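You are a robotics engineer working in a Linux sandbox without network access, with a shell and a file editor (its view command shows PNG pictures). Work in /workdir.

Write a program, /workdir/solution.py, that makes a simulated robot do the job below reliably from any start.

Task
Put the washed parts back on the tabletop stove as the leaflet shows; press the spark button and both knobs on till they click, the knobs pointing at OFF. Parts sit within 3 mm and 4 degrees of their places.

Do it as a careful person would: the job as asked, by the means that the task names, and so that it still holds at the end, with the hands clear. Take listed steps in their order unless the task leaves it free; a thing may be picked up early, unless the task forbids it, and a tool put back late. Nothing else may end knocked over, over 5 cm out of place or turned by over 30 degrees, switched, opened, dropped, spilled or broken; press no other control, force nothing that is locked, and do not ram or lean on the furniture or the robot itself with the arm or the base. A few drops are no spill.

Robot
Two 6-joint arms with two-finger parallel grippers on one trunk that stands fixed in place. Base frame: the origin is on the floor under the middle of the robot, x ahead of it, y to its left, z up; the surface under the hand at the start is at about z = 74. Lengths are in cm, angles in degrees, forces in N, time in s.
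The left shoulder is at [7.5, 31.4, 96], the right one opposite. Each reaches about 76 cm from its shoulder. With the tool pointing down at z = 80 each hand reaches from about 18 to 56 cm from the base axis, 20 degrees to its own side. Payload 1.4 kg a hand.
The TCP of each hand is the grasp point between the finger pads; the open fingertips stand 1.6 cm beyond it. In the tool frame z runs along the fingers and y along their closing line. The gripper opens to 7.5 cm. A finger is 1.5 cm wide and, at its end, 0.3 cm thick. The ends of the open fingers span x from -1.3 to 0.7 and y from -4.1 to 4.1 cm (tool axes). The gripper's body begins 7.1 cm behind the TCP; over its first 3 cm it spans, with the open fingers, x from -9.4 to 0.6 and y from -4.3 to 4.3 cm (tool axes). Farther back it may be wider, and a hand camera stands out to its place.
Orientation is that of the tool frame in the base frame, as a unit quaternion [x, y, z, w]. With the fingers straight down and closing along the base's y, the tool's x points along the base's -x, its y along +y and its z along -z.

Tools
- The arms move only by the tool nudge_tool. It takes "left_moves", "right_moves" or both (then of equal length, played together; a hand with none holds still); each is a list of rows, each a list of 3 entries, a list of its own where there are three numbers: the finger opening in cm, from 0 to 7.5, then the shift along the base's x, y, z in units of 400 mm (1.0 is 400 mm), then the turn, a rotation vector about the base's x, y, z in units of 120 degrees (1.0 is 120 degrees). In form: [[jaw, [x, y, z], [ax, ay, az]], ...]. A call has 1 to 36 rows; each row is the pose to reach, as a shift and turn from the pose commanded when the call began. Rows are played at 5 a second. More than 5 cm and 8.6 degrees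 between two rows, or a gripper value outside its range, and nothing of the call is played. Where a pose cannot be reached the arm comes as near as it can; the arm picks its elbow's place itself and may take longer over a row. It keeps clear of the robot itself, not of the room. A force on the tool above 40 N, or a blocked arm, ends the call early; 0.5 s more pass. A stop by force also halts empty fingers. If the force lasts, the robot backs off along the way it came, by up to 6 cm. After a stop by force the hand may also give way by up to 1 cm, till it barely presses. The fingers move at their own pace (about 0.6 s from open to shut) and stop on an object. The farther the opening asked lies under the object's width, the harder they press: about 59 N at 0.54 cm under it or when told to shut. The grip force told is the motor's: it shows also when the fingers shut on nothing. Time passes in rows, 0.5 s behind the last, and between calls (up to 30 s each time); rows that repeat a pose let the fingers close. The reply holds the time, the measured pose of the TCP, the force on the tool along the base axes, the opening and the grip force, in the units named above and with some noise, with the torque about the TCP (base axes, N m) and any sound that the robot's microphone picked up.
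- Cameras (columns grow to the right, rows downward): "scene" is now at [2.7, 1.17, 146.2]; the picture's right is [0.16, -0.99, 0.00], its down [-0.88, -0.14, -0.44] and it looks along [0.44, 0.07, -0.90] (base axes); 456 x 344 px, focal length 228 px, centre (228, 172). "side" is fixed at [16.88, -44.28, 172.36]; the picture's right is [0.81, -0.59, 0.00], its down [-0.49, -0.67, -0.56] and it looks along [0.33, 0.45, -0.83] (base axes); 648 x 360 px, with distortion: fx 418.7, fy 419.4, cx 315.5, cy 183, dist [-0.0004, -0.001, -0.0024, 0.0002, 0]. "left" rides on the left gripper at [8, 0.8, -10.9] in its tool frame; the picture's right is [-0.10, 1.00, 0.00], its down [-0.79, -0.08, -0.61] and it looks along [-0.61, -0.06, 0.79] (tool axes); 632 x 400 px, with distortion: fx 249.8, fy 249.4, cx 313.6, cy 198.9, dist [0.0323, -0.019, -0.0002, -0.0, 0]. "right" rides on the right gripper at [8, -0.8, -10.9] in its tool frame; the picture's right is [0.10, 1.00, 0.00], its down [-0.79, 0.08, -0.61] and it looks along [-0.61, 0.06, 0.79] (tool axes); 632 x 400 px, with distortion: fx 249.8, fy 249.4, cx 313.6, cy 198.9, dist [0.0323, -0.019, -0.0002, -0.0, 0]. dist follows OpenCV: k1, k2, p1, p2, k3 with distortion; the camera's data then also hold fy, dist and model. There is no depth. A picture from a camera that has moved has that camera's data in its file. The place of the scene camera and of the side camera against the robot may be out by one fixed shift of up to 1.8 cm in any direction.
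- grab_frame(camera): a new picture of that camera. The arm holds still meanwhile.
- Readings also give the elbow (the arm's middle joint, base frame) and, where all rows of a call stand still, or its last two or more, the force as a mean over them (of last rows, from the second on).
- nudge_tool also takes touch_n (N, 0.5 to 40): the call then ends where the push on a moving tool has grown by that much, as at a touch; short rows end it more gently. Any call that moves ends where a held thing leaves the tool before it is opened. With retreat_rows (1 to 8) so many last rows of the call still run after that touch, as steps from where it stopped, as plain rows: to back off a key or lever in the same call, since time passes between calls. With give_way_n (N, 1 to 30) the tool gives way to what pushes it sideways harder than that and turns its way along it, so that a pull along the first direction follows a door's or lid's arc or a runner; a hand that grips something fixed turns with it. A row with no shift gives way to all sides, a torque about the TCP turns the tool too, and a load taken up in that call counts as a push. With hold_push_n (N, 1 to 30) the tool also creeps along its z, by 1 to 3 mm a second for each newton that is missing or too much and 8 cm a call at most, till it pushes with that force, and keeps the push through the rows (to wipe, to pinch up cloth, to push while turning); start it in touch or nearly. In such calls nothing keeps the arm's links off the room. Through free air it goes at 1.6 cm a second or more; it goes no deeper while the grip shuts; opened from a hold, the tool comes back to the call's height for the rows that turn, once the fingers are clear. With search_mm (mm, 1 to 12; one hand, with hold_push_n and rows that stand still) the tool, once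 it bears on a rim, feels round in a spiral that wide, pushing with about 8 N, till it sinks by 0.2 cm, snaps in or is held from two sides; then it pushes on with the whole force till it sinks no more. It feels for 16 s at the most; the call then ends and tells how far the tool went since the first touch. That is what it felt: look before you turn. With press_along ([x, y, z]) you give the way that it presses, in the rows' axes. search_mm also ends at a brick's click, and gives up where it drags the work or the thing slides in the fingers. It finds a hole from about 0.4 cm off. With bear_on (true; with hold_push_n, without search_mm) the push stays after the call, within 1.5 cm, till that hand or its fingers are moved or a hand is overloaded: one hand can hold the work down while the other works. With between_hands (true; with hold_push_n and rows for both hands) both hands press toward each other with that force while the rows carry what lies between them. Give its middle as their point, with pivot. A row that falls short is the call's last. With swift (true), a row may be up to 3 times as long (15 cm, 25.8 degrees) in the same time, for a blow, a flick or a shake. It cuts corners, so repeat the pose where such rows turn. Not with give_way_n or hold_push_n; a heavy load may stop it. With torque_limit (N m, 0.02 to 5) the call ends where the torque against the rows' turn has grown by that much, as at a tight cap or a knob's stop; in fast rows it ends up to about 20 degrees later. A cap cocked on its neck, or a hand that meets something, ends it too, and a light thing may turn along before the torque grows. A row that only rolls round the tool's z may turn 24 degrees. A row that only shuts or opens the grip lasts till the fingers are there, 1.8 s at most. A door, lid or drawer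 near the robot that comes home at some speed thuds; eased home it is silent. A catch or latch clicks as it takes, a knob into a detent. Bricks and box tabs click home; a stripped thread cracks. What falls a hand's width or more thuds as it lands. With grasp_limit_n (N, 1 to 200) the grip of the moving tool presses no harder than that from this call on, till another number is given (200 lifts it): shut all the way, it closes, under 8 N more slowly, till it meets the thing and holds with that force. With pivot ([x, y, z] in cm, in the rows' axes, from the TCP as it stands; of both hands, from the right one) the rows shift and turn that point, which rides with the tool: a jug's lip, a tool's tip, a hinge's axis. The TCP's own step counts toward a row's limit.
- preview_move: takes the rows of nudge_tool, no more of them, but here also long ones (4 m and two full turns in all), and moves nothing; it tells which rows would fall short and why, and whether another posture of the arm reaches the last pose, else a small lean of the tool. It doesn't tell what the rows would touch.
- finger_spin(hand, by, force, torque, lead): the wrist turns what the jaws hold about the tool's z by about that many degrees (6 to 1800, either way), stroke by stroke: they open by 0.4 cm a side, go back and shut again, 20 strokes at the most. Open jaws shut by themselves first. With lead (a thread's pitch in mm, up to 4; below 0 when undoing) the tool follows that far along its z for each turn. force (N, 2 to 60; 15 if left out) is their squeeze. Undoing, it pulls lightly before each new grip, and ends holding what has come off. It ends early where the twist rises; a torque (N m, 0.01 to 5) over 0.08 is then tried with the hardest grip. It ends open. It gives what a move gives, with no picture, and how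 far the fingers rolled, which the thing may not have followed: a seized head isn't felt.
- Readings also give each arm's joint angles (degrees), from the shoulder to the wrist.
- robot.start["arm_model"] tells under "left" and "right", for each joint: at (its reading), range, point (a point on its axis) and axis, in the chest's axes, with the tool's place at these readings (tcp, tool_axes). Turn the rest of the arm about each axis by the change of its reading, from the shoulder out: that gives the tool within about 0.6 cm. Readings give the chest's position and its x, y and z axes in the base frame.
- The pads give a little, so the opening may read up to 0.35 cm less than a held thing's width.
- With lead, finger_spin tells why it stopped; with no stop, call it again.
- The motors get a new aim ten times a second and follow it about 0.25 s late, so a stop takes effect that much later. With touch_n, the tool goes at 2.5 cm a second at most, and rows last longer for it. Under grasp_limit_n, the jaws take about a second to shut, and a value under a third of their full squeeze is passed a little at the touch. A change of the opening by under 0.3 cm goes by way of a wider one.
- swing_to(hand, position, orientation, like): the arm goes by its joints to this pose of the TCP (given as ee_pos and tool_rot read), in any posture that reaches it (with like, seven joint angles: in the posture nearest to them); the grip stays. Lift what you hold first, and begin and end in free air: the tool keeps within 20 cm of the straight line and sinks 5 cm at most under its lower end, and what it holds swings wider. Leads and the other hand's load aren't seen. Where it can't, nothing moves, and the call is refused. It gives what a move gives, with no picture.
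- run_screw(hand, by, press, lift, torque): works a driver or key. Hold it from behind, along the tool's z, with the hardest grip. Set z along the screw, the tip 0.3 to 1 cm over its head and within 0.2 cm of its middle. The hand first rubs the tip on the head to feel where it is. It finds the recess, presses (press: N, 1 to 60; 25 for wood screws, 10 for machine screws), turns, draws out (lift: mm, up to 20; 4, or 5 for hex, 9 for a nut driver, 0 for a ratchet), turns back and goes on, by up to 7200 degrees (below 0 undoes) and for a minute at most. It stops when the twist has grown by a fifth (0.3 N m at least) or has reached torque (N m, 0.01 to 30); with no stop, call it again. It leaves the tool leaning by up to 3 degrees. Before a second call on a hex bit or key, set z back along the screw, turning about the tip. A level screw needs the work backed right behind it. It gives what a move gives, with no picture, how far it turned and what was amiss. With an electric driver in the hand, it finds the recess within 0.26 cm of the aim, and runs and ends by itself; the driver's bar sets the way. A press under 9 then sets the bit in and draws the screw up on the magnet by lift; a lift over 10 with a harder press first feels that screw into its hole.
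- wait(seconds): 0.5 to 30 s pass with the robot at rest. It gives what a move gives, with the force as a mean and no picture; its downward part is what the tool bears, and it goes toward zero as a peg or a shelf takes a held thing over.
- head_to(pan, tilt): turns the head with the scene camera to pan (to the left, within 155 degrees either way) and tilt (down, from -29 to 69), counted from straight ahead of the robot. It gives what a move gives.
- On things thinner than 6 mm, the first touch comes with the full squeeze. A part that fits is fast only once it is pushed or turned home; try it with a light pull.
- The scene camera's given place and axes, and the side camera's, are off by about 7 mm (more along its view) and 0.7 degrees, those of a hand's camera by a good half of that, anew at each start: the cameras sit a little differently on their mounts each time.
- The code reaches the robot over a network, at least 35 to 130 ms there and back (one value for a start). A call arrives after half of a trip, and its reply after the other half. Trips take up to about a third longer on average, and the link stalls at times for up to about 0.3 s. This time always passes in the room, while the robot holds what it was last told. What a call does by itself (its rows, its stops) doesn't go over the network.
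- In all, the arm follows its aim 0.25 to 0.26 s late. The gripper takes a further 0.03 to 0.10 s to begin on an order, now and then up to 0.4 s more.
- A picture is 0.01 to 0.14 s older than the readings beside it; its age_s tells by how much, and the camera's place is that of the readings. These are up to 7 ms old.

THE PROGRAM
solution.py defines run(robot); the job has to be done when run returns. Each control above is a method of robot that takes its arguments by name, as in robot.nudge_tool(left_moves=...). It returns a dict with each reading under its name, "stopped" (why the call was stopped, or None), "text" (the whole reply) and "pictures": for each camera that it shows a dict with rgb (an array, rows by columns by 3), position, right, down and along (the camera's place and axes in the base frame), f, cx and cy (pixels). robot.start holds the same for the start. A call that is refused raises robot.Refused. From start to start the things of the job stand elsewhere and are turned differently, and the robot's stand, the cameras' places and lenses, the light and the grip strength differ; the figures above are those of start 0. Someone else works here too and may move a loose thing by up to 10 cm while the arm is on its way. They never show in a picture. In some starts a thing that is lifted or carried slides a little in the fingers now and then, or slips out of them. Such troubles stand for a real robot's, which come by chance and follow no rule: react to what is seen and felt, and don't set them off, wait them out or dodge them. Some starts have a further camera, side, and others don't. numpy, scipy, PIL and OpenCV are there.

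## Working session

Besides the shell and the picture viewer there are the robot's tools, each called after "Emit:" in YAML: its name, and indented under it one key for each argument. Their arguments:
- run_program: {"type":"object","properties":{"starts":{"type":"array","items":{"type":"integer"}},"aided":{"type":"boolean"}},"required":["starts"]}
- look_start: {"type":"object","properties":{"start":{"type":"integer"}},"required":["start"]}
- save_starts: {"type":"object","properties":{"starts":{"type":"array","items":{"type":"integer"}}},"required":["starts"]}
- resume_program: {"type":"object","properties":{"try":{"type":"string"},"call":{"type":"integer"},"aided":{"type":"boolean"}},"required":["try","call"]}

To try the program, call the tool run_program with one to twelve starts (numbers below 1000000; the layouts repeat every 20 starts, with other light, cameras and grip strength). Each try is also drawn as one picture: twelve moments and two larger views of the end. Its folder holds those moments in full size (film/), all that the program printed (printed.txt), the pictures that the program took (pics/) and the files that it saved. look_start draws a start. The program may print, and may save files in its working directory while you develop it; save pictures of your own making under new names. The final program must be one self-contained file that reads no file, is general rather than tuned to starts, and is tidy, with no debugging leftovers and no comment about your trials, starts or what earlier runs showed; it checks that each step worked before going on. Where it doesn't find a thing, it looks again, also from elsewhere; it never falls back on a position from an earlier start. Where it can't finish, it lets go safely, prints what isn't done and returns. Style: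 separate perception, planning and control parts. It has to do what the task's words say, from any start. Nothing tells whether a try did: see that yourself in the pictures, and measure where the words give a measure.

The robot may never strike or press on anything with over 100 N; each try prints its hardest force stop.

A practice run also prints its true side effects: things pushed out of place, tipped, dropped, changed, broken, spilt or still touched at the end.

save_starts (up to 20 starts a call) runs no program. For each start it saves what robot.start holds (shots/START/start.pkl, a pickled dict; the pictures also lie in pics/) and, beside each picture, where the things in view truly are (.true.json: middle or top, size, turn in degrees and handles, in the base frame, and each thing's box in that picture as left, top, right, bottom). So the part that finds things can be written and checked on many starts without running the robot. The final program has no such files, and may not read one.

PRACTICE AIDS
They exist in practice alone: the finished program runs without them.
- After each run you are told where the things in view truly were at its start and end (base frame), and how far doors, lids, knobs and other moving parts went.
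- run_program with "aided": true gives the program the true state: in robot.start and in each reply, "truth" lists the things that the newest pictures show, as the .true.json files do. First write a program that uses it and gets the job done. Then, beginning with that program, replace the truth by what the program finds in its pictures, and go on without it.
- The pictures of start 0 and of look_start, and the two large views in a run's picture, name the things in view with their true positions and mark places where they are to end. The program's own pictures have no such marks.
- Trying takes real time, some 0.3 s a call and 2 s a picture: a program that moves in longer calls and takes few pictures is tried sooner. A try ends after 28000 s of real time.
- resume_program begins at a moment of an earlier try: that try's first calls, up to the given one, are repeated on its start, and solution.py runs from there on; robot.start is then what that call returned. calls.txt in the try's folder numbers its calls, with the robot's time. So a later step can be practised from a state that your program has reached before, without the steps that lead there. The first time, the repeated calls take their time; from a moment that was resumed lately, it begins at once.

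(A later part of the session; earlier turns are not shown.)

```bash
cd /workdir && cat src/g_planning.py
```

```text
# ======================================================================================
# Planning: grips, viewpoints and routes
# ======================================================================================

HOVER = 5.5          # a hand comes straight down from this height over its work
RELAY_COST = 2.2     # of setting a part down on the way to take it anew
TOPPLING_TURNS = (115, 120, 125)


class Relief:
    """The height of whatever stands around, on a grid."""

    CELL, CORNER, CELLS = 0.2, np.array([-10.0, -95.0]), np.array([600, 950])

    def __init__(self, bodies):
        self.height = np.full(self.CELLS, TABLE, np.float32)
        for points in (carry(T, shape.cloud) for shape, T in bodies):
            np.maximum.at(self.height, self.cells(points), points[:, 2].astype(np.float32))
        self.widened = {}

    def cells(self, points):
        return tuple(np.clip(((points[..., i] - self.CORNER[i]) / self.CELL).astype(np.int32), 0, self.CELLS[i] - 1)
                     for i in (0, 1))

    def under(self, points, margin):
        """The greatest height within the margin around each point."""
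        if margin not in self.widened:
            size = 2 * round(margin / self.CELL) + 1
            disc = cv2.getStructuringElement(cv2.MORPH_ELLIPSE, (size, size))
            self.widened[margin] = cv2.dilate(self.height, disc)
        return self.widened[margin][self.cells(points)]

    def shortfall(self, tools, cloud, margin):
        """How far each tool pose must rise to keep the points of the cloud clear."""
        points, room = cloud
        tools, points = tools.astype(np.float32), points.astype(np.float32)
        placed = points @ tools[..., :3, :3].swapaxes(-1, -2) + tools[..., None, :3, 3]
        return (self.under(placed, margin) + room - placed[..., 2]).max(-1)


def strain(hand, tools):
    """How awkward each pose is for the arm; infinite where it is out of reach."""
    posture = Posture(hand.name, hand.error.reading_for(tools))
    cost = (0.4 * (posture.joints[..., 5] / 90) ** 2 + (np.maximum(12 - posture.leeway, 0) / 10) ** 2
            + (np.maximum(2.5 - posture.slack, 0) / 1.5) ** 2)
    for T in hand.balked:
        cost += 1.3 * np.exp(-(np.linalg.norm((tools - T) * [8, 8, 8, 1], axis=(-2, -1)) / 7) ** 2)
    return np.where(posture.possible(2.5, 0.65), cost, np.inf)


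def stance_cost(hand, relief, tools, opening, easy_lean):
    """The cost of working at each pose with the fingers open, coming straight down to it."""
    cost = strain(hand, tools) + (np.degrees(np.arccos(np.clip(-tools[..., 2, 2], -1, 1))) / easy_lean) ** 2
    left = np.isfinite(cost)
    if left.any():
        cloud, line_of_sight = gripper_cloud(hand.name, opening), np.linspace((2, 0, -1.3), hand.mount[:3, 3], 14)
        cost[left] += (0.7 * strain(hand, raised(tools[left], HOVER))
                       + np.where(relief.shortfall(tools[left], cloud, 0.4) > 0, np.inf, 0)
                       + 0.5 * np.clip(relief.shortfall(tools[left], cloud, 1.2), 0, 1)
                       + 4 * np.clip(relief.shortfall(tools[left], (line_of_sight, 0.3), 0.2), 0, 1))
    return cost


def stances(hand, relief, kind, T, easy_lean, twists=(0,), near=None):
    """For each grip on a part at T: its least cost, and the part's frame turned to suit it."""
    grips, weakness = kind.grips
    frames = T @ kind.turns(twists)
    tools = frames @ grips[:, None]
    cost = (stance_cost(hand, relief, tools, kind.opening, easy_lean) + weakness[:, None]
            + np.resize(twists, len(frames)) ** 2 / 150)
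    if near is not None:
        cost += np.linalg.norm(tools[..., :3, :3] - near[:3, :3], axis=(-2, -1))
    return cost.min(1), frames[cost.argmin(1)]


@dataclass
class Move:
    """One carry of a part: `turn @ grip` is the tool in the part's frame, `goal @ grip` in the room."""
    cost: float
    hand: Hand
    part: Part
    turn: np.ndarray
    grip: np.ndarray
    goal: np.ndarray
    place: Place = None          # that the part is fitted to at the goal
    catch: Part = None           # or another part that it rakes in from the goal,
    stroke: np.ndarray = None    # by this shift; with neither, it is only set down there

    @property
    def pick(self):
        return self.part.pose @ self.turn @ self.grip


def best_move(hands, part, picks, drops):
    """The cheapest carry, from each hand's stances at both of its ends."""
    moves = []
    for hand, (pick_cost, frames), (drop_cost, goals) in zip(hands, picks, drops):
        i = (pick_cost + drop_cost).argmin()
        moves.append(Move(pick_cost[i] + drop_cost[i], hand, part, inverse(part.pose) @ frames[i],
                          part.kind.grips[0][i], goals[i]))
    return min(moves, key=lambda move: move.cost)


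def free_spots(scene, part):
    """Level places on the stove's front and on the boards where the part can be set down."""
    radius = part.kind.radius
    spots = list(carry(scene.stove, grid([-7.5], [-14.5, -4.75, 4.75, 14.5], [0]))) if radius < 3 else []
    for board in scene.boards:
        points = carry(board, grid(*(steps(-half, half, 4.0) for half in BOARD_HALF - radius - 0.5), [0]))
        spots += list(points[(np.abs(carry(inverse(scene.stove), points)[:, :2]) > STOVE_HALF + radius + 2).any(1)])
    return [spot for spot in spots if all(np.hypot(*(spot - p.pose[:3, 3])[:2]) > radius + p.kind.radius + 1.2
                                          for p in scene.parts if p is not part)]


def toppling_stances(scene, hand, relief, part):
    """As stances(), for standing an upturned disc on its edge so that it falls over onto its foot.

    The hand lies nearly level for this, and there is room for that only at the edge of the stove.
    """
    kind, frames = part.kind, []
    spots = [spot for spot in free_spots(scene, part) if spot[2] > BOARD_TOP + 1]
    for spot, yaw, angle in product(spots, range(-120, 121, 10), TOPPLING_TURNS):
        frame = pose(turn(2, yaw) @ turn(1, -angle))
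        cloud = carry(frame, kind.shape.cloud)
        frames.append(shifted(frame, spot + turn(2, yaw)[:, 0] * kind.radius - cloud[cloud[:, 2].argmin()]))
    grips, weakness = kind.grips
    cost = (stance_cost(hand, relief, np.reshape(frames, (-1, 4, 4)) @ grips[:, None], kind.opening, 50)
            + weakness[:, None] + np.resize(max(TOPPLING_TURNS) - np.array(TOPPLING_TURNS), len(frames)) / 5)
    return cost.min(1), np.array(frames)[cost.argmin(1)]


def plan_move(scene, hands, part, place):
    """The next carry on the part's way to its place: straight there, or to where it is taken anew."""
    kind, goal = part.kind, scene.goal(place)
    relief = Relief(scene.obstacles(part))
    picks = [stances(hand, relief, kind, part.pose, 35, kind.twists) for hand in hands]
    drops = [toppling_stances(scene, hand, relief, part) if kind.upturned else stances(hand, relief, kind, goal, 22)
             for hand in hands]
    best = replace(best_move(hands, part, picks, drops), place=None if kind.upturned else place)
    least = RELAY_COST + sum(min(cost.min() for cost, _ in end) for end in (picks, drops))
    if best.cost <= least or not np.isfinite(least):
        return best
    spots = sorted(free_spots(scene, part), key=lambda spot: np.linalg.norm(spot - part.pose[:3, 3])
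                   + 1.5 * np.linalg.norm(spot - goal[:3, 3]))
    for tried, spot in enumerate(spots):
        if best.cost < least + 0.15 * tried:
            break
        for yaw in np.arange(0, kind.period or 1, 30):
            relays = [stances(hand, relief, kind, upright(*spot, yaw), 50) for hand in hands]
            move = best_move(hands, part, picks, relays)
            move.cost += RELAY_COST + best_move(hands, part, relays, drops).cost
            best = min(best, move, key=lambda m: m.cost)
    return best


def easier_spots(scene, hand, part):
    """Shifts along the ground that bring a part to where the hand can take it, each with its cost."""
    kind, relief = part.kind, Relief(scene.obstacles(part))
    outline, inward = carry(part.pose, circle(kind.radius - 0.5, 0)), unit(SHOULDER[hand.name] - part.pose[:3, 3])
    for way in circle(1, 0, 72):
        cost_before = np.inf
        for length in range(2, 21) if way @ inward > -0.3 else ():
            if (relief.under(outline + length * way, 0.0) > part.pose[2, 3] + 0.4).any():
                break
            cost = stances(hand, relief, kind, shifted(part.pose, length * way), 35)[0].min()
            if np.isfinite(cost):
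                yield cost + min(cost_before, 8) + 0.1 * length, length * way    # the part may stop short
            cost_before = cost


def rake_strokes(part, shift, before, after):
    """Ways to shift a part with a tilted pan support: its first poses, their strokes and their costs.

    The lowest stretch of the hoop starts just behind the part, or inside the rim of a pan. The part
    goes midway between the stroke and the direction that the hoop faces.
    """
    skew, tilt, spin, aside = grid(range(-50, 51, 10), range(10, 91, 5), range(0, 90, 15), steps(-3, 3, 0.5)).T
    heading = np.degrees(np.arctan2(shift[1], shift[0]))
    facing, tilted, spun = (from_rotvec(np.outer(np.radians(angles), axis))
                            for angles, axis in ((heading + skew / 2, UP), (-tilt, (0, 1, 0)), (spin, UP)))
    ahead = part.kind.radius - 2.8 if part.kind is PAN else -part.kind.radius - 1.3
    lowest = np.c_[np.full(len(aside), ahead), aside, np.full(len(aside), 0.9)]
    offsets = dot(facing, (lowest - tilted @ (-HOOP_RADIUS, 0, 0.27))[:, None])
    frames = pose(facing @ tilted @ spun, part.pose[:3, 3] + offsets)
    strokes = from_rotvec(np.outer(np.radians(-skew / 2), UP)) @ (shift + 2.5 * unit(shift))
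    drift = np.linalg.norm(shift) * np.sin(np.radians(skew / 2))
    cost = (skew / 30) ** 2 + (aside / 2.5) ** 2 + ((aside - drift) / 2.5) ** 2
    for (margin, penalty), share in product(((0.4, np.inf), (0.8, 0.3), (1.2, 0.1)), steps(0, 1, 0.125)):
        left = np.flatnonzero(np.isfinite(cost))
        shortfall = (after if share else before).shortfall(shifted(frames[left], share * strokes[left]),
                                                           (SUPPORT.shape.cloud[::4], 0.1), margin)
        cost[left[shortfall > 0]] += penalty
    return [(frames[i], strokes[i], cost[i]) for i in np.argsort(cost)[:150] if np.isfinite(cost[i])]


def plan_rake(scene, hands, part):
    """How to rake a part that cannot be taken where it lies to a better spot, with a loose pan support."""
    hand = min(hands, key=lambda hand: np.linalg.norm(SHOULDER[hand.name] - part.pose[:3, 3]))
    spots = sorted(easier_spots(scene, hand, part), key=lambda spot: spot[0])
    moves = []
    for rake in [support for support in scene.loose(SUPPORT) if support is not part]:
        before, after = Relief(scene.obstacles(rake)), Relief(scene.obstacles(rake, part))
        picks = stances(hand, before, SUPPORT, rake.pose, 60)
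        for tried, (spot_cost, shift) in enumerate(spots[:120] if np.isfinite(picks[0].min()) else ()):
            if moves and tried >= 8:
                break
            for frame, stroke, cost in rake_strokes(part, shift, before, after):
                move = best_move([hand], rake, [picks], [stances(hand, before, SUPPORT, frame, 60)])
                tools = shifted(move.goal, np.outer(steps(0.25, 1, 0.25), stroke)) @ move.grip
                move.cost += spot_cost + cost + stance_cost(hand, after, tools, SUPPORT.opening, 60).max()
                if np.isfinite(move.cost):
                    moves.append(replace(move, catch=part, stroke=stroke))
    if not moves:
        raise Doubt(part, f'the {part.kind.name} is out of reach')
    return min(moves, key=lambda move: move.cost)


def adjust_move(scene, move):
    """The same carry, planned anew for where the part and the hand are now."""
    hand, part = move.hand, move.part
    relief = Relief(scene.obstacles(part))
    picks = stances(hand, relief, part.kind, part.pose, 35, part.kind.twists, hand.tool)
    adjusted = best_move([hand], part, [picks], [stances(hand, relief, part.kind, move.goal, 22 if move.place else 50)])
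    return replace(move, cost=adjusted.cost, turn=adjusted.turn, grip=adjusted.grip, goal=adjusted.goal)


def drop_frame(scene, hand, goal):
    """The goal's frame, turned to suit the way in which the hand holds its part."""
    kind = hand.part.kind
    relief = Relief(scene.obstacles(hand.part))
    for lift in (0.0, 0.15, 0.3, 0.5):
        frames = raised(goal, lift) @ kind.turns()
        cost = stance_cost(hand, relief, frames @ inverse(hand.hold), kind.opening, 50)
        if np.isfinite(cost.min()):
            return frames[cost.argmin()]
    return None


def spare_goal(scene, hand, near):
    """The free place nearest to a point where the hand can set its part down."""
    for spot in sorted(free_spots(scene, hand.part), key=lambda spot: np.linalg.norm(spot - near))[:20]:
        for yaw in np.arange(0, hand.part.kind.period or 1, 30):
            goal = upright(*spot, yaw_of(hand.tool @ hand.hold) + yaw)
            if drop_frame(scene, hand, goal) is not None:
                return goal
    raise Mishap(f'there is no room to set the {hand.part.kind.name} down')


def landing(scene, hand):
    """The nearest tool pose that lets the held part, however it hangs, touch down on a free place."""
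    kind, relief = hand.part.kind, Relief(scene.obstacles(hand.part))
    for spot in sorted(free_spots(scene, hand.part), key=lambda spot: np.linalg.norm(spot - hand.tool[:3, 3])):
        for yaw in (0, 45, -45, 90, -90):
            tool = pose(turn(2, yaw) @ hand.tool[:3, :3])
            load = carry(tool @ hand.hold, kind.shape.cloud)
            tool = shifted(tool, spot - [*load[:, :2].mean(0), load[:, 2].min()])
            tool = raised(tool, max(relief.shortfall(tool, gripper_cloud(hand.name, kind.opening), 0.4), 0))
            if tool[2, 3] < spot[2] + 2 * kind.radius + 2 and np.isfinite(strain(hand, raised(tool, [0, 3]))).all():
                return tool
    raise Mishap(f'there is no room to let the {kind.name} go')


def misfit(part, goal):
    """How far a part is from a goal: to the side, upward, and by its greatest angle."""
    local = inverse(goal) @ part.pose
    yaw = abs(wrap(yaw_of(local), part.kind.period)) if part.kind.period else 0.0
    return np.hypot(*local[:2, 3]), local[2, 3], max(lean_of(local), yaw)


def viewpoint(scene, hand, target, distance, avoid=()):
    """The cost and the pose of a clear look at a point, from other sides than the cameras in `avoid`."""
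    relief, cloud = Relief(scene.obstacles()), gripper_cloud(hand.name, FULL_OPENING)
    rotations = np.array([pointing(yaw, tilt) for yaw in range(0, 360, 15) for tilt in range(-15, 46, 5)])
    sight = rotations @ turn(1, -18)[:, 2]
    ranges = distance * np.array([1.0, 1.2, 1.5])[:, None]
    cameras = target - ranges[..., None] * sight
    tools = pose(rotations, cameras - rotations @ hand.mount[:3, 3])
    ray = target - sight[:, None] * np.arange(4.0, 16.0)[:, None]
    cost = (strain(hand, tools) + np.interp(-sight[:, 2], (0.4, 0.6, 1), (6, 1.2, 0)) + 3 * (ranges / distance - 1)
            + 3 * (relief.under(ray, 0.4) > ray[..., 2]).any(1)
            + 0.15 * np.linalg.norm(rotations - hand.tool[:3, :3], axis=(1, 2))
            + np.where(relief.shortfall(tools, cloud, 1.6) > -1.5, np.inf, 0))
    for camera in avoid:
        cost += 3 * np.exp(-np.linalg.norm(cameras - camera[:3, 3], axis=-1) / (0.4 * distance))
    best = np.unravel_index(cost.argmin(), cost.shape)
    return cost[best], tools[best]


def sight_quality(hand, relief, cameras, points):
    """From 0 to 1: how well the hand's camera at each pose shows each point of a level surface."""
    ray = points - cameras[:, None, :3, 3]
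    distance = np.linalg.norm(ray, axis=-1)
    quality = np.minimum(34 / distance, 1) ** 2 * np.clip((-ray[..., 2] / distance - 0.45) / 0.3, 0, 1)
    back = (points + 0.8 * UP)[:, None] - (ray / distance[..., None])[:, :, None] * np.c_[[2.0, 4.5, 7.0, 12.0]]
    return quality * hand.window(ray @ cameras[:, :3, :3]) * (relief.under(back, 0.4) < back[..., 2]).all(-1)


def survey_pose(scene, hand, coverage):
    """The pose from which the hand sees most of what needs a look, and the worth of that look."""
    relief, side = Relief(scene.fixtures()), 1 if hand.name == 'left' else -1
    spots = grid(steps(22, 62, 8), scene.stove[1, 3] + side * steps(0, 48, 8), [88.0, 95.0])
    rotations = np.array([pointing(yaw, tilt) for yaw in range(-90, 91, 30) for tilt in (-15, 0, 15, 30)])
    tools = pose(rotations[:, None], spots).reshape(-1, 4, 4)
    tools = tools[strain(hand, tools) < 1]
    cameras = tools @ hand.mount
    worth = sight_quality(hand, relief, cameras, coverage.tiles) @ coverage.need
    for camera in coverage.cameras:
        worth *= 1 - 0.8 * np.exp(-np.linalg.norm(cameras[:, :3, 3] - camera[:3, 3], axis=1) / 8)
    worth /= 1 + 0.1 * np.linalg.norm(tools[:, :3, :3] - hand.tool[:3, :3], axis=(1, 2))
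    relief, cloud = Relief(scene.obstacles()), gripper_cloud(hand.name, FULL_OPENING)
    for i in np.argsort(-worth):
        if relief.shortfall(tools[i], cloud, 1.6) < -2:
            return worth[i], tools[i]
    return 0.0, None


def between(start, end, shares):
    """Poses on the straight way from one pose to another."""
    return displaced(start, np.outer(shares, displacement(end, start)))


def stride(start, end):
    """The length of a step between poses, a turn of 3 degrees counting as 1 cm."""
    step = displacement(end, start)
    return max(np.linalg.norm(step[3:]), np.degrees(np.linalg.norm(step[:3])) / 3)


def paced(hand, readings):
    """Rows through these poses, with more of them where a step is long or the elbow is nearly straight.

    A nearly straight arm strays from its readings when the elbow turns fast.
    """
    poses = [hand.aim, *readings]
    elbow = np.minimum(Posture(hand.name, np.array(poses)).joints[:, 2], 35)
    counts = [int(max(stride(a, b) / 2.5, abs(change))) + 1 for a, b, change in zip(poses, readings, np.diff(elbow))]
    return np.concatenate([between(a, b, np.arange(1, n + 1) / n) for a, b, n in zip(poses, readings, counts)])


def sweep(hand, start, end, pull, lean):
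    """Poses from start to end, drawn towards the shoulder and leaning outward on the way."""
    def heading(T):
        out = Posture(hand.name, T).out
        bearing = np.degrees(np.arctan2(out[1], out[0]))
        return bearing + wrap(np.degrees(np.arctan2(-T[0, 1], T[1, 1])) - bearing)

    first, last = heading(start), heading(end)
    shares = steps(0, 1, 1 / (stride(start, end) + abs(last - first) / 3 + 2 * abs(pull) + lean / 2 + 1))
    unturned = [pose(turn(2, -yaw) @ T[:3, :3], T[:3, 3]) for yaw, T in ((first, start), (last, end))]
    tools = displaced(between(*unturned, shares), np.outer(np.radians(first + shares * (last - first)), np.eye(6)[2]))
    out, bulge = Posture(hand.name, tools).out, np.minimum(4 * np.minimum(shares, 1 - shares), 1)[:, None]
    return displaced(tools, bulge * np.c_[np.radians(lean) * np.cross(out, UP), -pull * out])


def outline_in_transit(hand, caution):
    """Points on the gripper and its load, and the room to keep under each; a load may slide and droop."""
    points, room = gripper_cloud(hand.name, round(hand.width * 2 + 0.5) / 2)
    if hand.part:
        load = carry(hand.hold, hand.part.kind.shape.cloud[::3])
        droop = 0.3 * caution * np.linalg.norm(load, axis=1)
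        points, room = np.vstack([points, load]), np.r_[room, 0.1 + droop]
    return points, room + 1.2 + 0.8 * caution


def route(scene, hand, end):
    """Stretches of poses that take the hand and its load to `end`: up, across and down."""
    start, relief = hand.tool, Relief(scene.obstacles(hand.part))
    detours = grid([0, 3, 6, 10, 15, -5, -10], [0, 10, 20], [1.0, 0.5, 0.0]).tolist()
    for pull, lean, caution in sorted(detours, key=lambda d: abs(d[0]) + d[1] / 2 - 25 * d[2]):
        tools = sweep(hand, start, end, pull, lean)
        cloud = outline_in_transit(hand, caution * min(gap_between(start, end) / 6, 1))
        z = tools[:, 2, 3] + np.maximum(relief.shortfall(tools, cloud, 1.6), 0)
        z = np.minimum(np.maximum.accumulate(z), np.maximum.accumulate(z[::-1])[::-1])
        tools[:, 2, 3] = (z - 1.2 * np.abs(np.subtract.outer(*[np.arange(len(z))] * 2))).max(1)
        slack = Posture(hand.name, hand.error.reading_for(tools)).slack
        if slack.min() < caution * min(slack[0], slack[-1], 1.2) - 0.15:
            continue
        legs = [between(start, tools[0], steps(0, 1, 0.2)), tools, between(tools[-1], end, steps(0, 1, 0.2))]
        way = np.concatenate(legs)
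        way = way[np.linalg.norm(way - start, axis=(1, 2)) > 2]
        if not len(way) or Posture(hand.name, hand.error.reading_for(way)).possible(0.5, 0.3 * caution + 0.05).all():
            return legs
    raise Mishap(f'the {hand.name} arm has no free way')
```

```bash
cd /workdir && cat src/c_models.py; cat dev/t_drop.py; cat dev/u8.py; cat dev/mk.sh
```

```text
# ======================================================================================
# Models of the gripper, the stove and its parts
# ======================================================================================

TABLE, BOARD_TOP, STOVE_TOP = 74.0, 74.6, 80.6
STOVE_HALF, BOARD_HALF = np.array([13.0, 19.0]), np.array([17.5, 13.5])
BURNER_X, STEM_X, SIDE_Y = 3.97, -8.84, 9.51    # on the stove's top: x to its back, y to its left
HOOP_RADIUS = 6.36                              # of a pan support
FULL_OPENING = 7.5


def box(xs, ys, zs):
    return [(x, y, z) for x in xs for y in ys for z in zs]


def pointing(yaw, tilt=0.0):
    """Tool rotation: fingers down, camera behind them as seen along yaw, leaning on by tilt."""
    return turn(2, yaw) @ turn(1, 180.0 - tilt)


def gripper_shape(hand, opening):
    """The fingers' outline and the solids of the whole gripper, in the tool's frame."""
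    shape = Shape(tone=-1, spacing=0.3)
    plate_side = 1 if hand == 'left' else -1
    for side in (1, -1):
        def at(*corners):
            return np.array(corners) * [1, side, 1] + [0, side * opening / 2, 0]

        tip, knee, root, pad, heel, back, top = at(
            (0.615, 0.293, 1.6), (0.652, 0.753, -1.143), (0.65, 2.13, -4.4), (0.615, 0.0, 1.6),
            (-0.478, 0.0, 1.63), (-1.763, 0.0, 0.218), (-4.975, 0.215, -3.372))
        inner, front = [0, -side, 0], [1, 0, 0]
        shape.line(tip, knee, front, [-1, side, 0]).line(knee, root, front, [-1, side, 0])
        shape.line(pad, tip, front, UP, spacing=0.1).line(pad, heel, inner, UP, spacing=0.2)
        shape.line(heel, back, inner, [-1, 0, 1]).line(back, top, inner, [-1, 0, 1])
        waist = [(0.64, 0.0, -1.13), (0.64, 0.75, -1.13), (-2.93, 0.08, -1.13), (-2.93, 0.75, -1.13)]
        end = [(0.61, 0.0, 1.6), (0.61, 0.28, 1.6), (-0.47, 0.0, 1.62), (-0.47, 0.28, 1.62),
               (-1.73, 0.0, 0.19), (-1.73, 0.5, 0.19)]
        base = [(0.66, 2.55, -5.3), (0.66, 2.6, -7.2), (0.66, 0.1, -7.2), (-8.4, 0.45, -7.2),
                (-8.4, 2.6, -7.2), (-6.7, 2.55, -5.3)]
        shape.solids += [Block(at(*end, *waist), 0.08), Block(at(*waist, *base), 0.12)]
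        if side == plate_side:
            shape.solids.append(Block(at(*box((-9.4, 0.7), (-3.4, 2.8), (-8.4, -6.2)))))
    shape.solids.append(Block(box((-9.4, 0.7), (-4.5, 4.5), (-18.0, -7.0))))
    return shape


def finger_outline(hand, opening):
    shape = gripper_shape(hand, opening)
    shape.solids = []
    return shape


@lru_cache(None)
def gripper_cloud(hand, opening, spacing=1.0):
    """Points on the gripper and its camera, with the room that each of them should keep."""
    lens = pose(turn(1, -37.5), (8.0, 0.8 if hand == 'left' else -0.8, -10.9))
    camera = Block(carry(lens, box((-1.1, 1.1), (-1.6, 1.6), (-2.2, 0.0))))
    stalk = Block(box((0.0, 8.0), (-0.4, 0.4), (-12.4, -11.6)))
    points = np.vstack([solid.surface(spacing) for solid in [*gripper_shape(hand, opening).solids, camera, stalk]])
    points = points[points[:, 2] > -14]
    return points, 0.12 + 0.035 * (1.6 - points[:, 2])


def stove_shape():
    shape = Shape(tone=-1)
    (half_x, half_y), seat = STOVE_HALF, 0.81
    for side, jet in ((1, 1.005), (-1, 0.703)):
        x, y = side * half_x, side * half_y
        shape.line([x, 1 - half_y, 0], [x, half_y - 1, 0], UP, [side, 0, 0], 0.89, 1.0, tone=1, crease=0)
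        shape.line([1 - half_x, y, 0], [half_x - 1, y, 0], UP, [0, side, 0], 0.89, 1.0, tone=1, crease=0)
        y = side * SIDE_Y
        shape.lathe([(0, 0, 0), (3, 0, 1), (3, 0.46, 0), (2.79, seat, 0), (0, seat, 0)], (BURNER_X, y))
        shape.lathe([(0, seat, 0), (jet, seat, 1), (jet, 1.7, 0), (jet - 0.17, 2.07, 0), (0, 2.07, 0)],
                    (BURNER_X, y))
        shape.marks += [(-5.13, y + 0.085, 0.72, 1.9), (-6.183, y, 0.6, 0.9),    # OFF and its arrow
                        (-8.82, y + 3.426, 0.9, 1.2), (-11.879, y, 0.7, 1.4)]    # HI and LO
    for y in (-SIDE_Y, 0, SIDE_Y):
        shape.lathe([(0, 0, 0), (0.4, 0, 1), (0.4, 0.915, 0), (0.21, 1.215, 0), (0, 1.215, 0)], (STEM_X, y))
    shape.marks.append((-11.314, 0.061, 0.8, 2.5))    # SPARK
    bevelled = [box((dx - half_x, half_x - dx), (dy - half_y, half_y - dy), (TABLE - STOVE_TOP, -dz))
                for dx, dy, dz in 0.52 * (1 - np.eye(3))]
    shape.solids.append(Block(np.vstack(bevelled), -0.15))
    return shape


def sheet_shape(half_x, half_y, thickness):
    """A flat rectangle whose face is the plane z = 0."""
    shape = Shape(tone=1, spacing=1.0)
    for side in (1, -1):
        x, y = side * half_x, side * half_y
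        shape.line([x, -half_y, 0], [x, half_y, 0], UP, [side, 0, 0])
        shape.line([-half_x, y, 0], [half_x, y, 0], UP, [0, side, 0])
    shape.solids.append(Block(box((-half_x, half_x), (-half_y, half_y), (-thickness, 0)), -0.05))
    return shape


def pan_shape():
    return Shape(spacing=0.4).lathe([(3.116, 0, 1), (7.14, 0, 1), (7.206, 1.409, 0.5), (6.912, 1.409, 0.5),
                                     (6.7, 0.31, 0), (3.116, 0.31, 0.3)])


def head_shape(radius, boss, bore):
    return Shape(spacing=0.2).lathe([
        (0, 1.3, 0), (bore + 0.06, 1.3, 0), (bore + 0.06, 0, 1), (radius, 0, 0.5), (radius, 1.425, 0.3),
        (radius - 0.1, 1.523, 0.3), (boss, 1.523, 0.5), (boss, 1.79, 0), (boss - 0.19, 2.126, 0.5), (bore, 2.126, 1),
        (bore, 1.7, 0), (0, 1.7, 0)])


def ring_shape(radius, bore):
    return Shape(spacing=0.2).lathe([(bore, 0, 1), (radius, 0, 1), (radius, 1.28, 0), (bore, 1.28, 0.5)])


def cap_shape(radius):
    return Shape(tone=-1, spacing=0.2).lathe([
        (0, 0, 0), (radius - 1.01, 0, 0.3), (radius - 1.0, 0.56, 0.3), (radius, 0.56, 0.3), (radius, 1.19, 0),
        (0.6 * radius, 1.32, 0), (0, 1.4, 0)])


def support_foot():
    return Shape(tone=-1, spacing=0.4).lathe([(5.974, 0, 0), (6.752, 0, 0), (6.752, 0.548, 0), (5.974, 0.548, 0)])


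def support_shape():
    shape = support_foot()
    for yaw in (0, 90, 180, 270):
        frame = upright(0, 0, 0, yaw)
        shape.prism([(6.032, 0.35), (6.68, 0.35), (6.684, 4.22), (5.815, 4.22)], 0.557, frame, crease=0)
        shape.prism([(3.992, 4.023), (6.687, 4.023), (6.687, 5.067), (6.438, 5.345), (3.326, 5.345),
                     (3.326, 4.688)], 0.569, frame, crease=0)
    return shape


def knob_foot():
    return Shape(tone=-1, spacing=0.2).lathe([(0, 0, 0), (1.905, 0, 1), (1.905, 1.08, 0), (1.705, 1.33, 0),
                                              (0, 1.33, 0)])


def knob_shape():
    """The knob, with its white pointer along x."""
    shape = knob_foot()
    shape.prism([(-1.688, 1.03), (1.688, 1.03), (1.688, 2.774), (-1.688, 2.774)], 1.179, np.eye(4), 0.354,
                crease=0)
    pointer = [(0.212, -0.158, 2.774), (1.561, -0.158, 2.774), (1.561, 0.158, 2.774), (0.212, 0.158, 2.774)]
    for i in range(4):
        shape.line(pointer[i - 1], pointer[i], UP, UP, spacing=0.15)
    return shape


def button_shape():
    return Shape(spacing=0.15).lathe([(0, 0, 0), (1.097, 0, 1), (1.097, 1.773, 0), (0.899, 1.971, 0),
                                      (0, 1.971, 0)])


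GREY = [(0.76, 1.08), (0.78, 1.08)]    # ranges of green to red, and of blue to green
BRASS = [(0.55, 1.02), (0.0, 0.76)]
RED = [(0.0, 0.55), (0.0, 2.0)]


@dataclass
class Paint:
    """The colours by which a part is told from others of a like outline."""
    colour: list
    face: tuple                   # radius and height of a circle that has this colour
    shade: float = np.inf         # its greatest brightness against the ground around
    spot: tuple = (0, 0, 0)       # a telling point
    contrast: tuple = None        # the range of that point's brightness against the face
    rough: tuple = None           # radius and heading of the edges on a disc's top: a step (0) or slots (90)
    smooth: tuple = None          # the same for those that only its other side has


@dataclass(eq=False)
class Kind:
    """A kind of part. Its frame has its origin in the middle of its foot."""
    name: str
    shape: Shape
    paint: Paint
    radius: float
    height: float
    width: float          # of what the fingers pinch
    tips: tuple           # heights for the fingertips, the best first
    pinches: tuple = ((0, 0, 0, 0),)    # heading, x, y, and the change of x with the tool's lean
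    period: int = 0       # the turn that brings it onto itself; 0 if it is round
    foot: Shape = None    # the round portion of a part that is not round
    twists: tuple = (0,)  # turns by which the closing fingers can bring it round
    reverse: object = None    # of a disc: the kind that it is when it lies the other way up
    upturned: bool = False

    def add_reverse(self, paint, tips):
        self.reverse = replace(self, name=f'upturned {self.name}', shape=self.shape.upended(self.height),
                               paint=paint, tips=tips, reverse=self, upturned=True)

    @property
    def proper(self):
        return self.reverse if self.upturned else self

    @property
    def opening(self):
        return min(self.width + 1.8, FULL_OPENING)

    def doubt(self, turn_deg, shift_cm):
        """A covariance of the part's pose; a round part needs none about its own axis."""
        return np.diag(spread((turn_deg, turn_deg, min(2 * turn_deg, 6) if self.period else 0.01), shift_cm) ** 2)

    def turns(self, twists=(0,)):
        """The turns that bring it onto itself, each with each of the twists."""
        return np.array([upright(0, 0, 0, yaw + twist) for yaw in range(0, 360, self.period or 10) for twist in twists])

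    @cached_property
    def grips(self):
        """Poses of the tool in the part's frame, and what each costs for being shallow or short.

        At the end of the arm's reach a disc may be pinched short of its middle.
        """
        rows = []
        for tilt in (*range(-45 if self.upturned else -20, 45, 5), 45, 47.5, 50, 52.5, 55, 60, 65):
            sine = np.sin(np.radians(tilt))
            shorts = (0, 0.7, 1.3) if self.width > 4 and 40 <= tilt <= 55 else (0,)
            for heading, x, y, slide in self.pinches:
                R = pointing(heading, tilt)
                contact = R @ [0.5 * sine, 0, 1.6]
                lowest = min(R[2] @ [0.615, 0, 1.6], R[2] @ [-0.478, 0, 1.63])
                rows += [(pose(R, (x + slide * sine - short - contact[0], y - contact[1], tip - lowest)),
                          2 * (tip - self.tips[0]) + 1.5 * short ** 2) for tip in self.tips for short in shorts]
        return [np.array(column) for column in zip(*rows)]


STOVE = stove_shape()
BOARD = sheet_shape(*BOARD_HALF, BOARD_TOP - TABLE)
LEAFLET = sheet_shape(15.0, 21.5, 0.3)

PAN = Kind('drip pan', pan_shape(), Paint(GREY, (5.0, 0.31)),
           7.21, 1.41, 0.3, (0.5, 0.75), ((0, 0, 7.05, 0), (0, 0, -7.05, 0)))
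LARGE_HEAD = Kind('large burner head', head_shape(2.815, 1.924, 1.009),
                  Paint(GREY, (2.3, 1.52), spot=(0, 0, 1.9), contrast=(0, 0.68), rough=(1.9, 0)),
                  2.82, 2.13, 5.6, (0.4, 0.6, 0.8))
SMALL_HEAD = Kind('small burner head', head_shape(2.165, 1.268, 0.705),
                  Paint(GREY, (1.65, 1.52), spot=(0, 0, 2.0), contrast=(0, 0.68), rough=(1.35, 0)),
                  2.17, 2.13, 4.3, (0.4, 0.6, 0.8))
LARGE_RING = Kind('large flame ring', ring_shape(2.88, 1.965), Paint(BRASS, (2.35, 1.3), rough=(2.65, 90)),
                  2.88, 1.3, 5.8, (0.25, 0.5, 0.75))
SMALL_RING = Kind('small flame ring', ring_shape(2.247, 1.324), Paint(BRASS, (1.75, 1.3), rough=(2.02, 90)),
                  2.25, 1.3, 4.5, (0.25, 0.5, 0.75))
LARGE_CAP = Kind('large burner cap', cap_shape(2.911),
                 Paint(GREY, (1.9, 1.3), 0.72, (0, 0, 1.4), (0.75, 1.7), smooth=(1.9, 0)),
                 2.91, 1.4, 5.8, (0.55, 0.75))
SMALL_CAP = Kind('small burner cap', cap_shape(2.25),
                 Paint(GREY, (1.4, 1.3), 0.72, (0, 0, 1.4), (0.75, 1.7), smooth=(1.25, 0)),
                 2.25, 1.4, 4.5, (0.55, 0.75))
SUPPORT = Kind('pan support', support_shape(), Paint(GREY, (HOOP_RADIUS, 0.55), 0.85),
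               6.75, 5.35, 0.57, (3.3,), ((180, 5.2, 0, -1.2), (0, 4.6, 0, 1.2)), 90, support_foot())
KNOB = Kind('stove knob', knob_shape(), Paint(GREY, (1.35, 1.33), 1.05, (0.9, 0, 2.77), (1.45, np.inf)),
            1.9, 2.77, 1.18, (1.65,), ((0, 0, 0, 0), (180, 0, 0, 0)), 360, knob_foot(), twists=(0, -12, 12, -22, 22))
BUTTON = Kind('spark button', button_shape(), Paint(RED, (0.5, 1.97)), 1.1, 1.97, 2.2, (0.7,))
KINDS = (PAN, SUPPORT, LARGE_HEAD, SMALL_HEAD, LARGE_RING, SMALL_RING, LARGE_CAP, SMALL_CAP, KNOB, BUTTON)

LARGE_HEAD.add_reverse(Paint(GREY, (0.7, 2.13), rough=(1.05, 0), smooth=(1.9, 0)), (0.85, 1.1, 1.35))
SMALL_HEAD.add_reverse(Paint(GREY, (0.7, 2.13), rough=(0.75, 0), smooth=(1.4, 0)), (0.85, 1.1, 1.35))
LARGE_RING.add_reverse(Paint(BRASS, (2.35, 1.3), smooth=(2.65, 90)), LARGE_RING.tips)
SMALL_RING.add_reverse(Paint(BRASS, (1.75, 1.3), smooth=(2.02, 90)), SMALL_RING.tips)
LARGE_CAP.add_reverse(Paint(GREY, (2.4, 0.84), 0.72, rough=(1.9, 0)), (0.25, 0.4))
SMALL_CAP.add_reverse(Paint(GREY, (1.75, 0.84), 0.72, rough=(1.25, 0)), (0.25, 0.4))


@dataclass(eq=False)
class Place:
    """Where a part belongs on the stove."""
    name: str
    kind: Kind
    local: np.ndarray
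    depth: float          # how far the part goes down over what receives it
    stop: float           # how far short of that it may stop while it is held
    clicks: bool = False


def leaflet_places():
    """The places in the leaflet's order; the large burner is the left one."""
    sides = (('left', SIDE_Y), ('right', -SIDE_Y))
    layers = [((PAN, PAN), 0.0, 0, 0.81, 0.3), ((LARGE_HEAD, SMALL_HEAD), 0.81, 0, 1.26, 0.35),
              ((LARGE_RING, SMALL_RING), 2.34, 0, 0.7, 0.3), ((LARGE_CAP, SMALL_CAP), 3.08, 0, 0.6, 0.4),
              ((SUPPORT, SUPPORT), 0.3, 45, 1.1, 0.35)]
    places = [Place(f'{side} {kind.name}', kind, upright(BURNER_X, y, z, yaw), depth, stop)
              for kinds, z, yaw, depth, stop in layers for kind, (side, y) in zip(kinds, sides)]
    places += [Place(f'{side} {KNOB.name}', KNOB, upright(STEM_X, y, 0.03), 1.2, 0.7, True) for side, y in sides]
    return places + [Place(BUTTON.name, BUTTON, upright(STEM_X, 0, 0.03), 1.2, 0.7, True)]


PLACES = leaflet_places()




# development only: let each part fall once on its way
import random
_tru=tru
def tru(part): return _tru(Part(part.kind.proper,part.pose,None))
_print=print
def print(*a):
    (say if 'forced' in str(a[0]) else _print)(*(('!!!!',) if 'forced' in str(a[0]) else ()),*a)
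_play=Driver.play; _dropped=set(); RND=None
def play(d,hand,readings,**guards):
    global RND
    place=d.scene.open_places()[:1] if hand.part else None
    if place and hand.part.kind is place[0].kind and place[0] not in _dropped and not guards and len(readings)>7:
        RND=RND or random.Random(round(d.scene.stove[0,3]*1000))
        _dropped.add(place[0]); rows=paced(hand,readings); r=RND.randint(4,min(16,len(rows)-2)); batch=rows[:r+2]
        moves=[displacement(T,hand.aim) for T in batch]
        R=[[hand.part.kind.opening if i>=r-1 else hand.jaw,(m[3:]/40).tolist(),(np.degrees(m[:3])/120).tolist()] for i,m in enumerate(moves)]
        reply=d.robot.nudge_tool(**{hand.name+'_moves':R})
        for h in d.hands: h.note(reply)
        hand.aim=between(batch[-1],hand.error.reading,[.35])[0]; d.trail=d.trail[-4:]+[T[:3,3] for T in batch]
        raise Slip('forced drop of '+hand.part.kind.name+' at %s'%(batch[r-1]@hand.hold)[:3,3].round(1))
    return _play(d,hand,readings,**guards)
Driver.play=play
"""false sightings of upturned kinds"""
exec(open('/workdir/dev/u3.py').read())
run=sys.argv[1]; L=pickle.load(open(f'runs/{run}/log.pkl','rb')); sc=Scene(); seed(sc,L[0]['truth'],False); TS=sc.stove; good=0; n_pic=0
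for k,d in enumerate(L):
    n=d.get('note')
    if not n or n['hold'] is not None or n['width']<7.4 or n['fits']: continue
    p=dict(d['pictures'][n['hand']]); p['rgb']=cv2.imdecode(p['rgb'],1); v=View(p); v.camera=n['camera']; v.screens=[(gripper_shape(n['hand'],n['width']),inverse(n['mount']))]
    sc=Scene(); sc.stove,sc.boards,sc.leaflets=n['stove'],n['boards'],n['leaflets']; sc.fallen=set(KINDS); n_pic+=1
    sc.parts=[Part(BYNAME[a],P,None,place=PLACES[0]) for a,P,pl in n['things'] if pl]
    h=Hand(n['hand'],L[0],p); h.mount=n['mount']; tiles=Coverage(sc.stove).tiles
    q=sight_quality(h,Relief(sc.fixtures()),v.camera[None],tiles)[0]; found=[]; sc.admit=found.append
    find_parts(v,sc,[K.reverse for K in KINDS if K.reverse and not any(p.kind is K for p in sc.parts)],tiles[q>.15])
    for f in found:
        c=carry(TS@inverse(sc.stove),f.pose[:3,3]); t=min([t for t in d['truth'] if t['name'] in BYNAME],key=lambda t:np.hypot(*(t['centre']-c)[:2])-.01*t['centre'][2])
        if t['name']==f.kind.proper.name and t['tilt']>90: good+=1
        else: print(run,k,f.kind.name,'m%.2f'%f.merit,c.round(1),'is',t['name'],t['tilt'],'%.1f'%np.hypot(*(t['centre']-c)[:2]))
print('pictures',n_pic,'good',good)
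cd /workdir; cat src/*.py dev/rec.py > solution.py; python -c "import ast;ast.parse(open('solution.py').read())"
```

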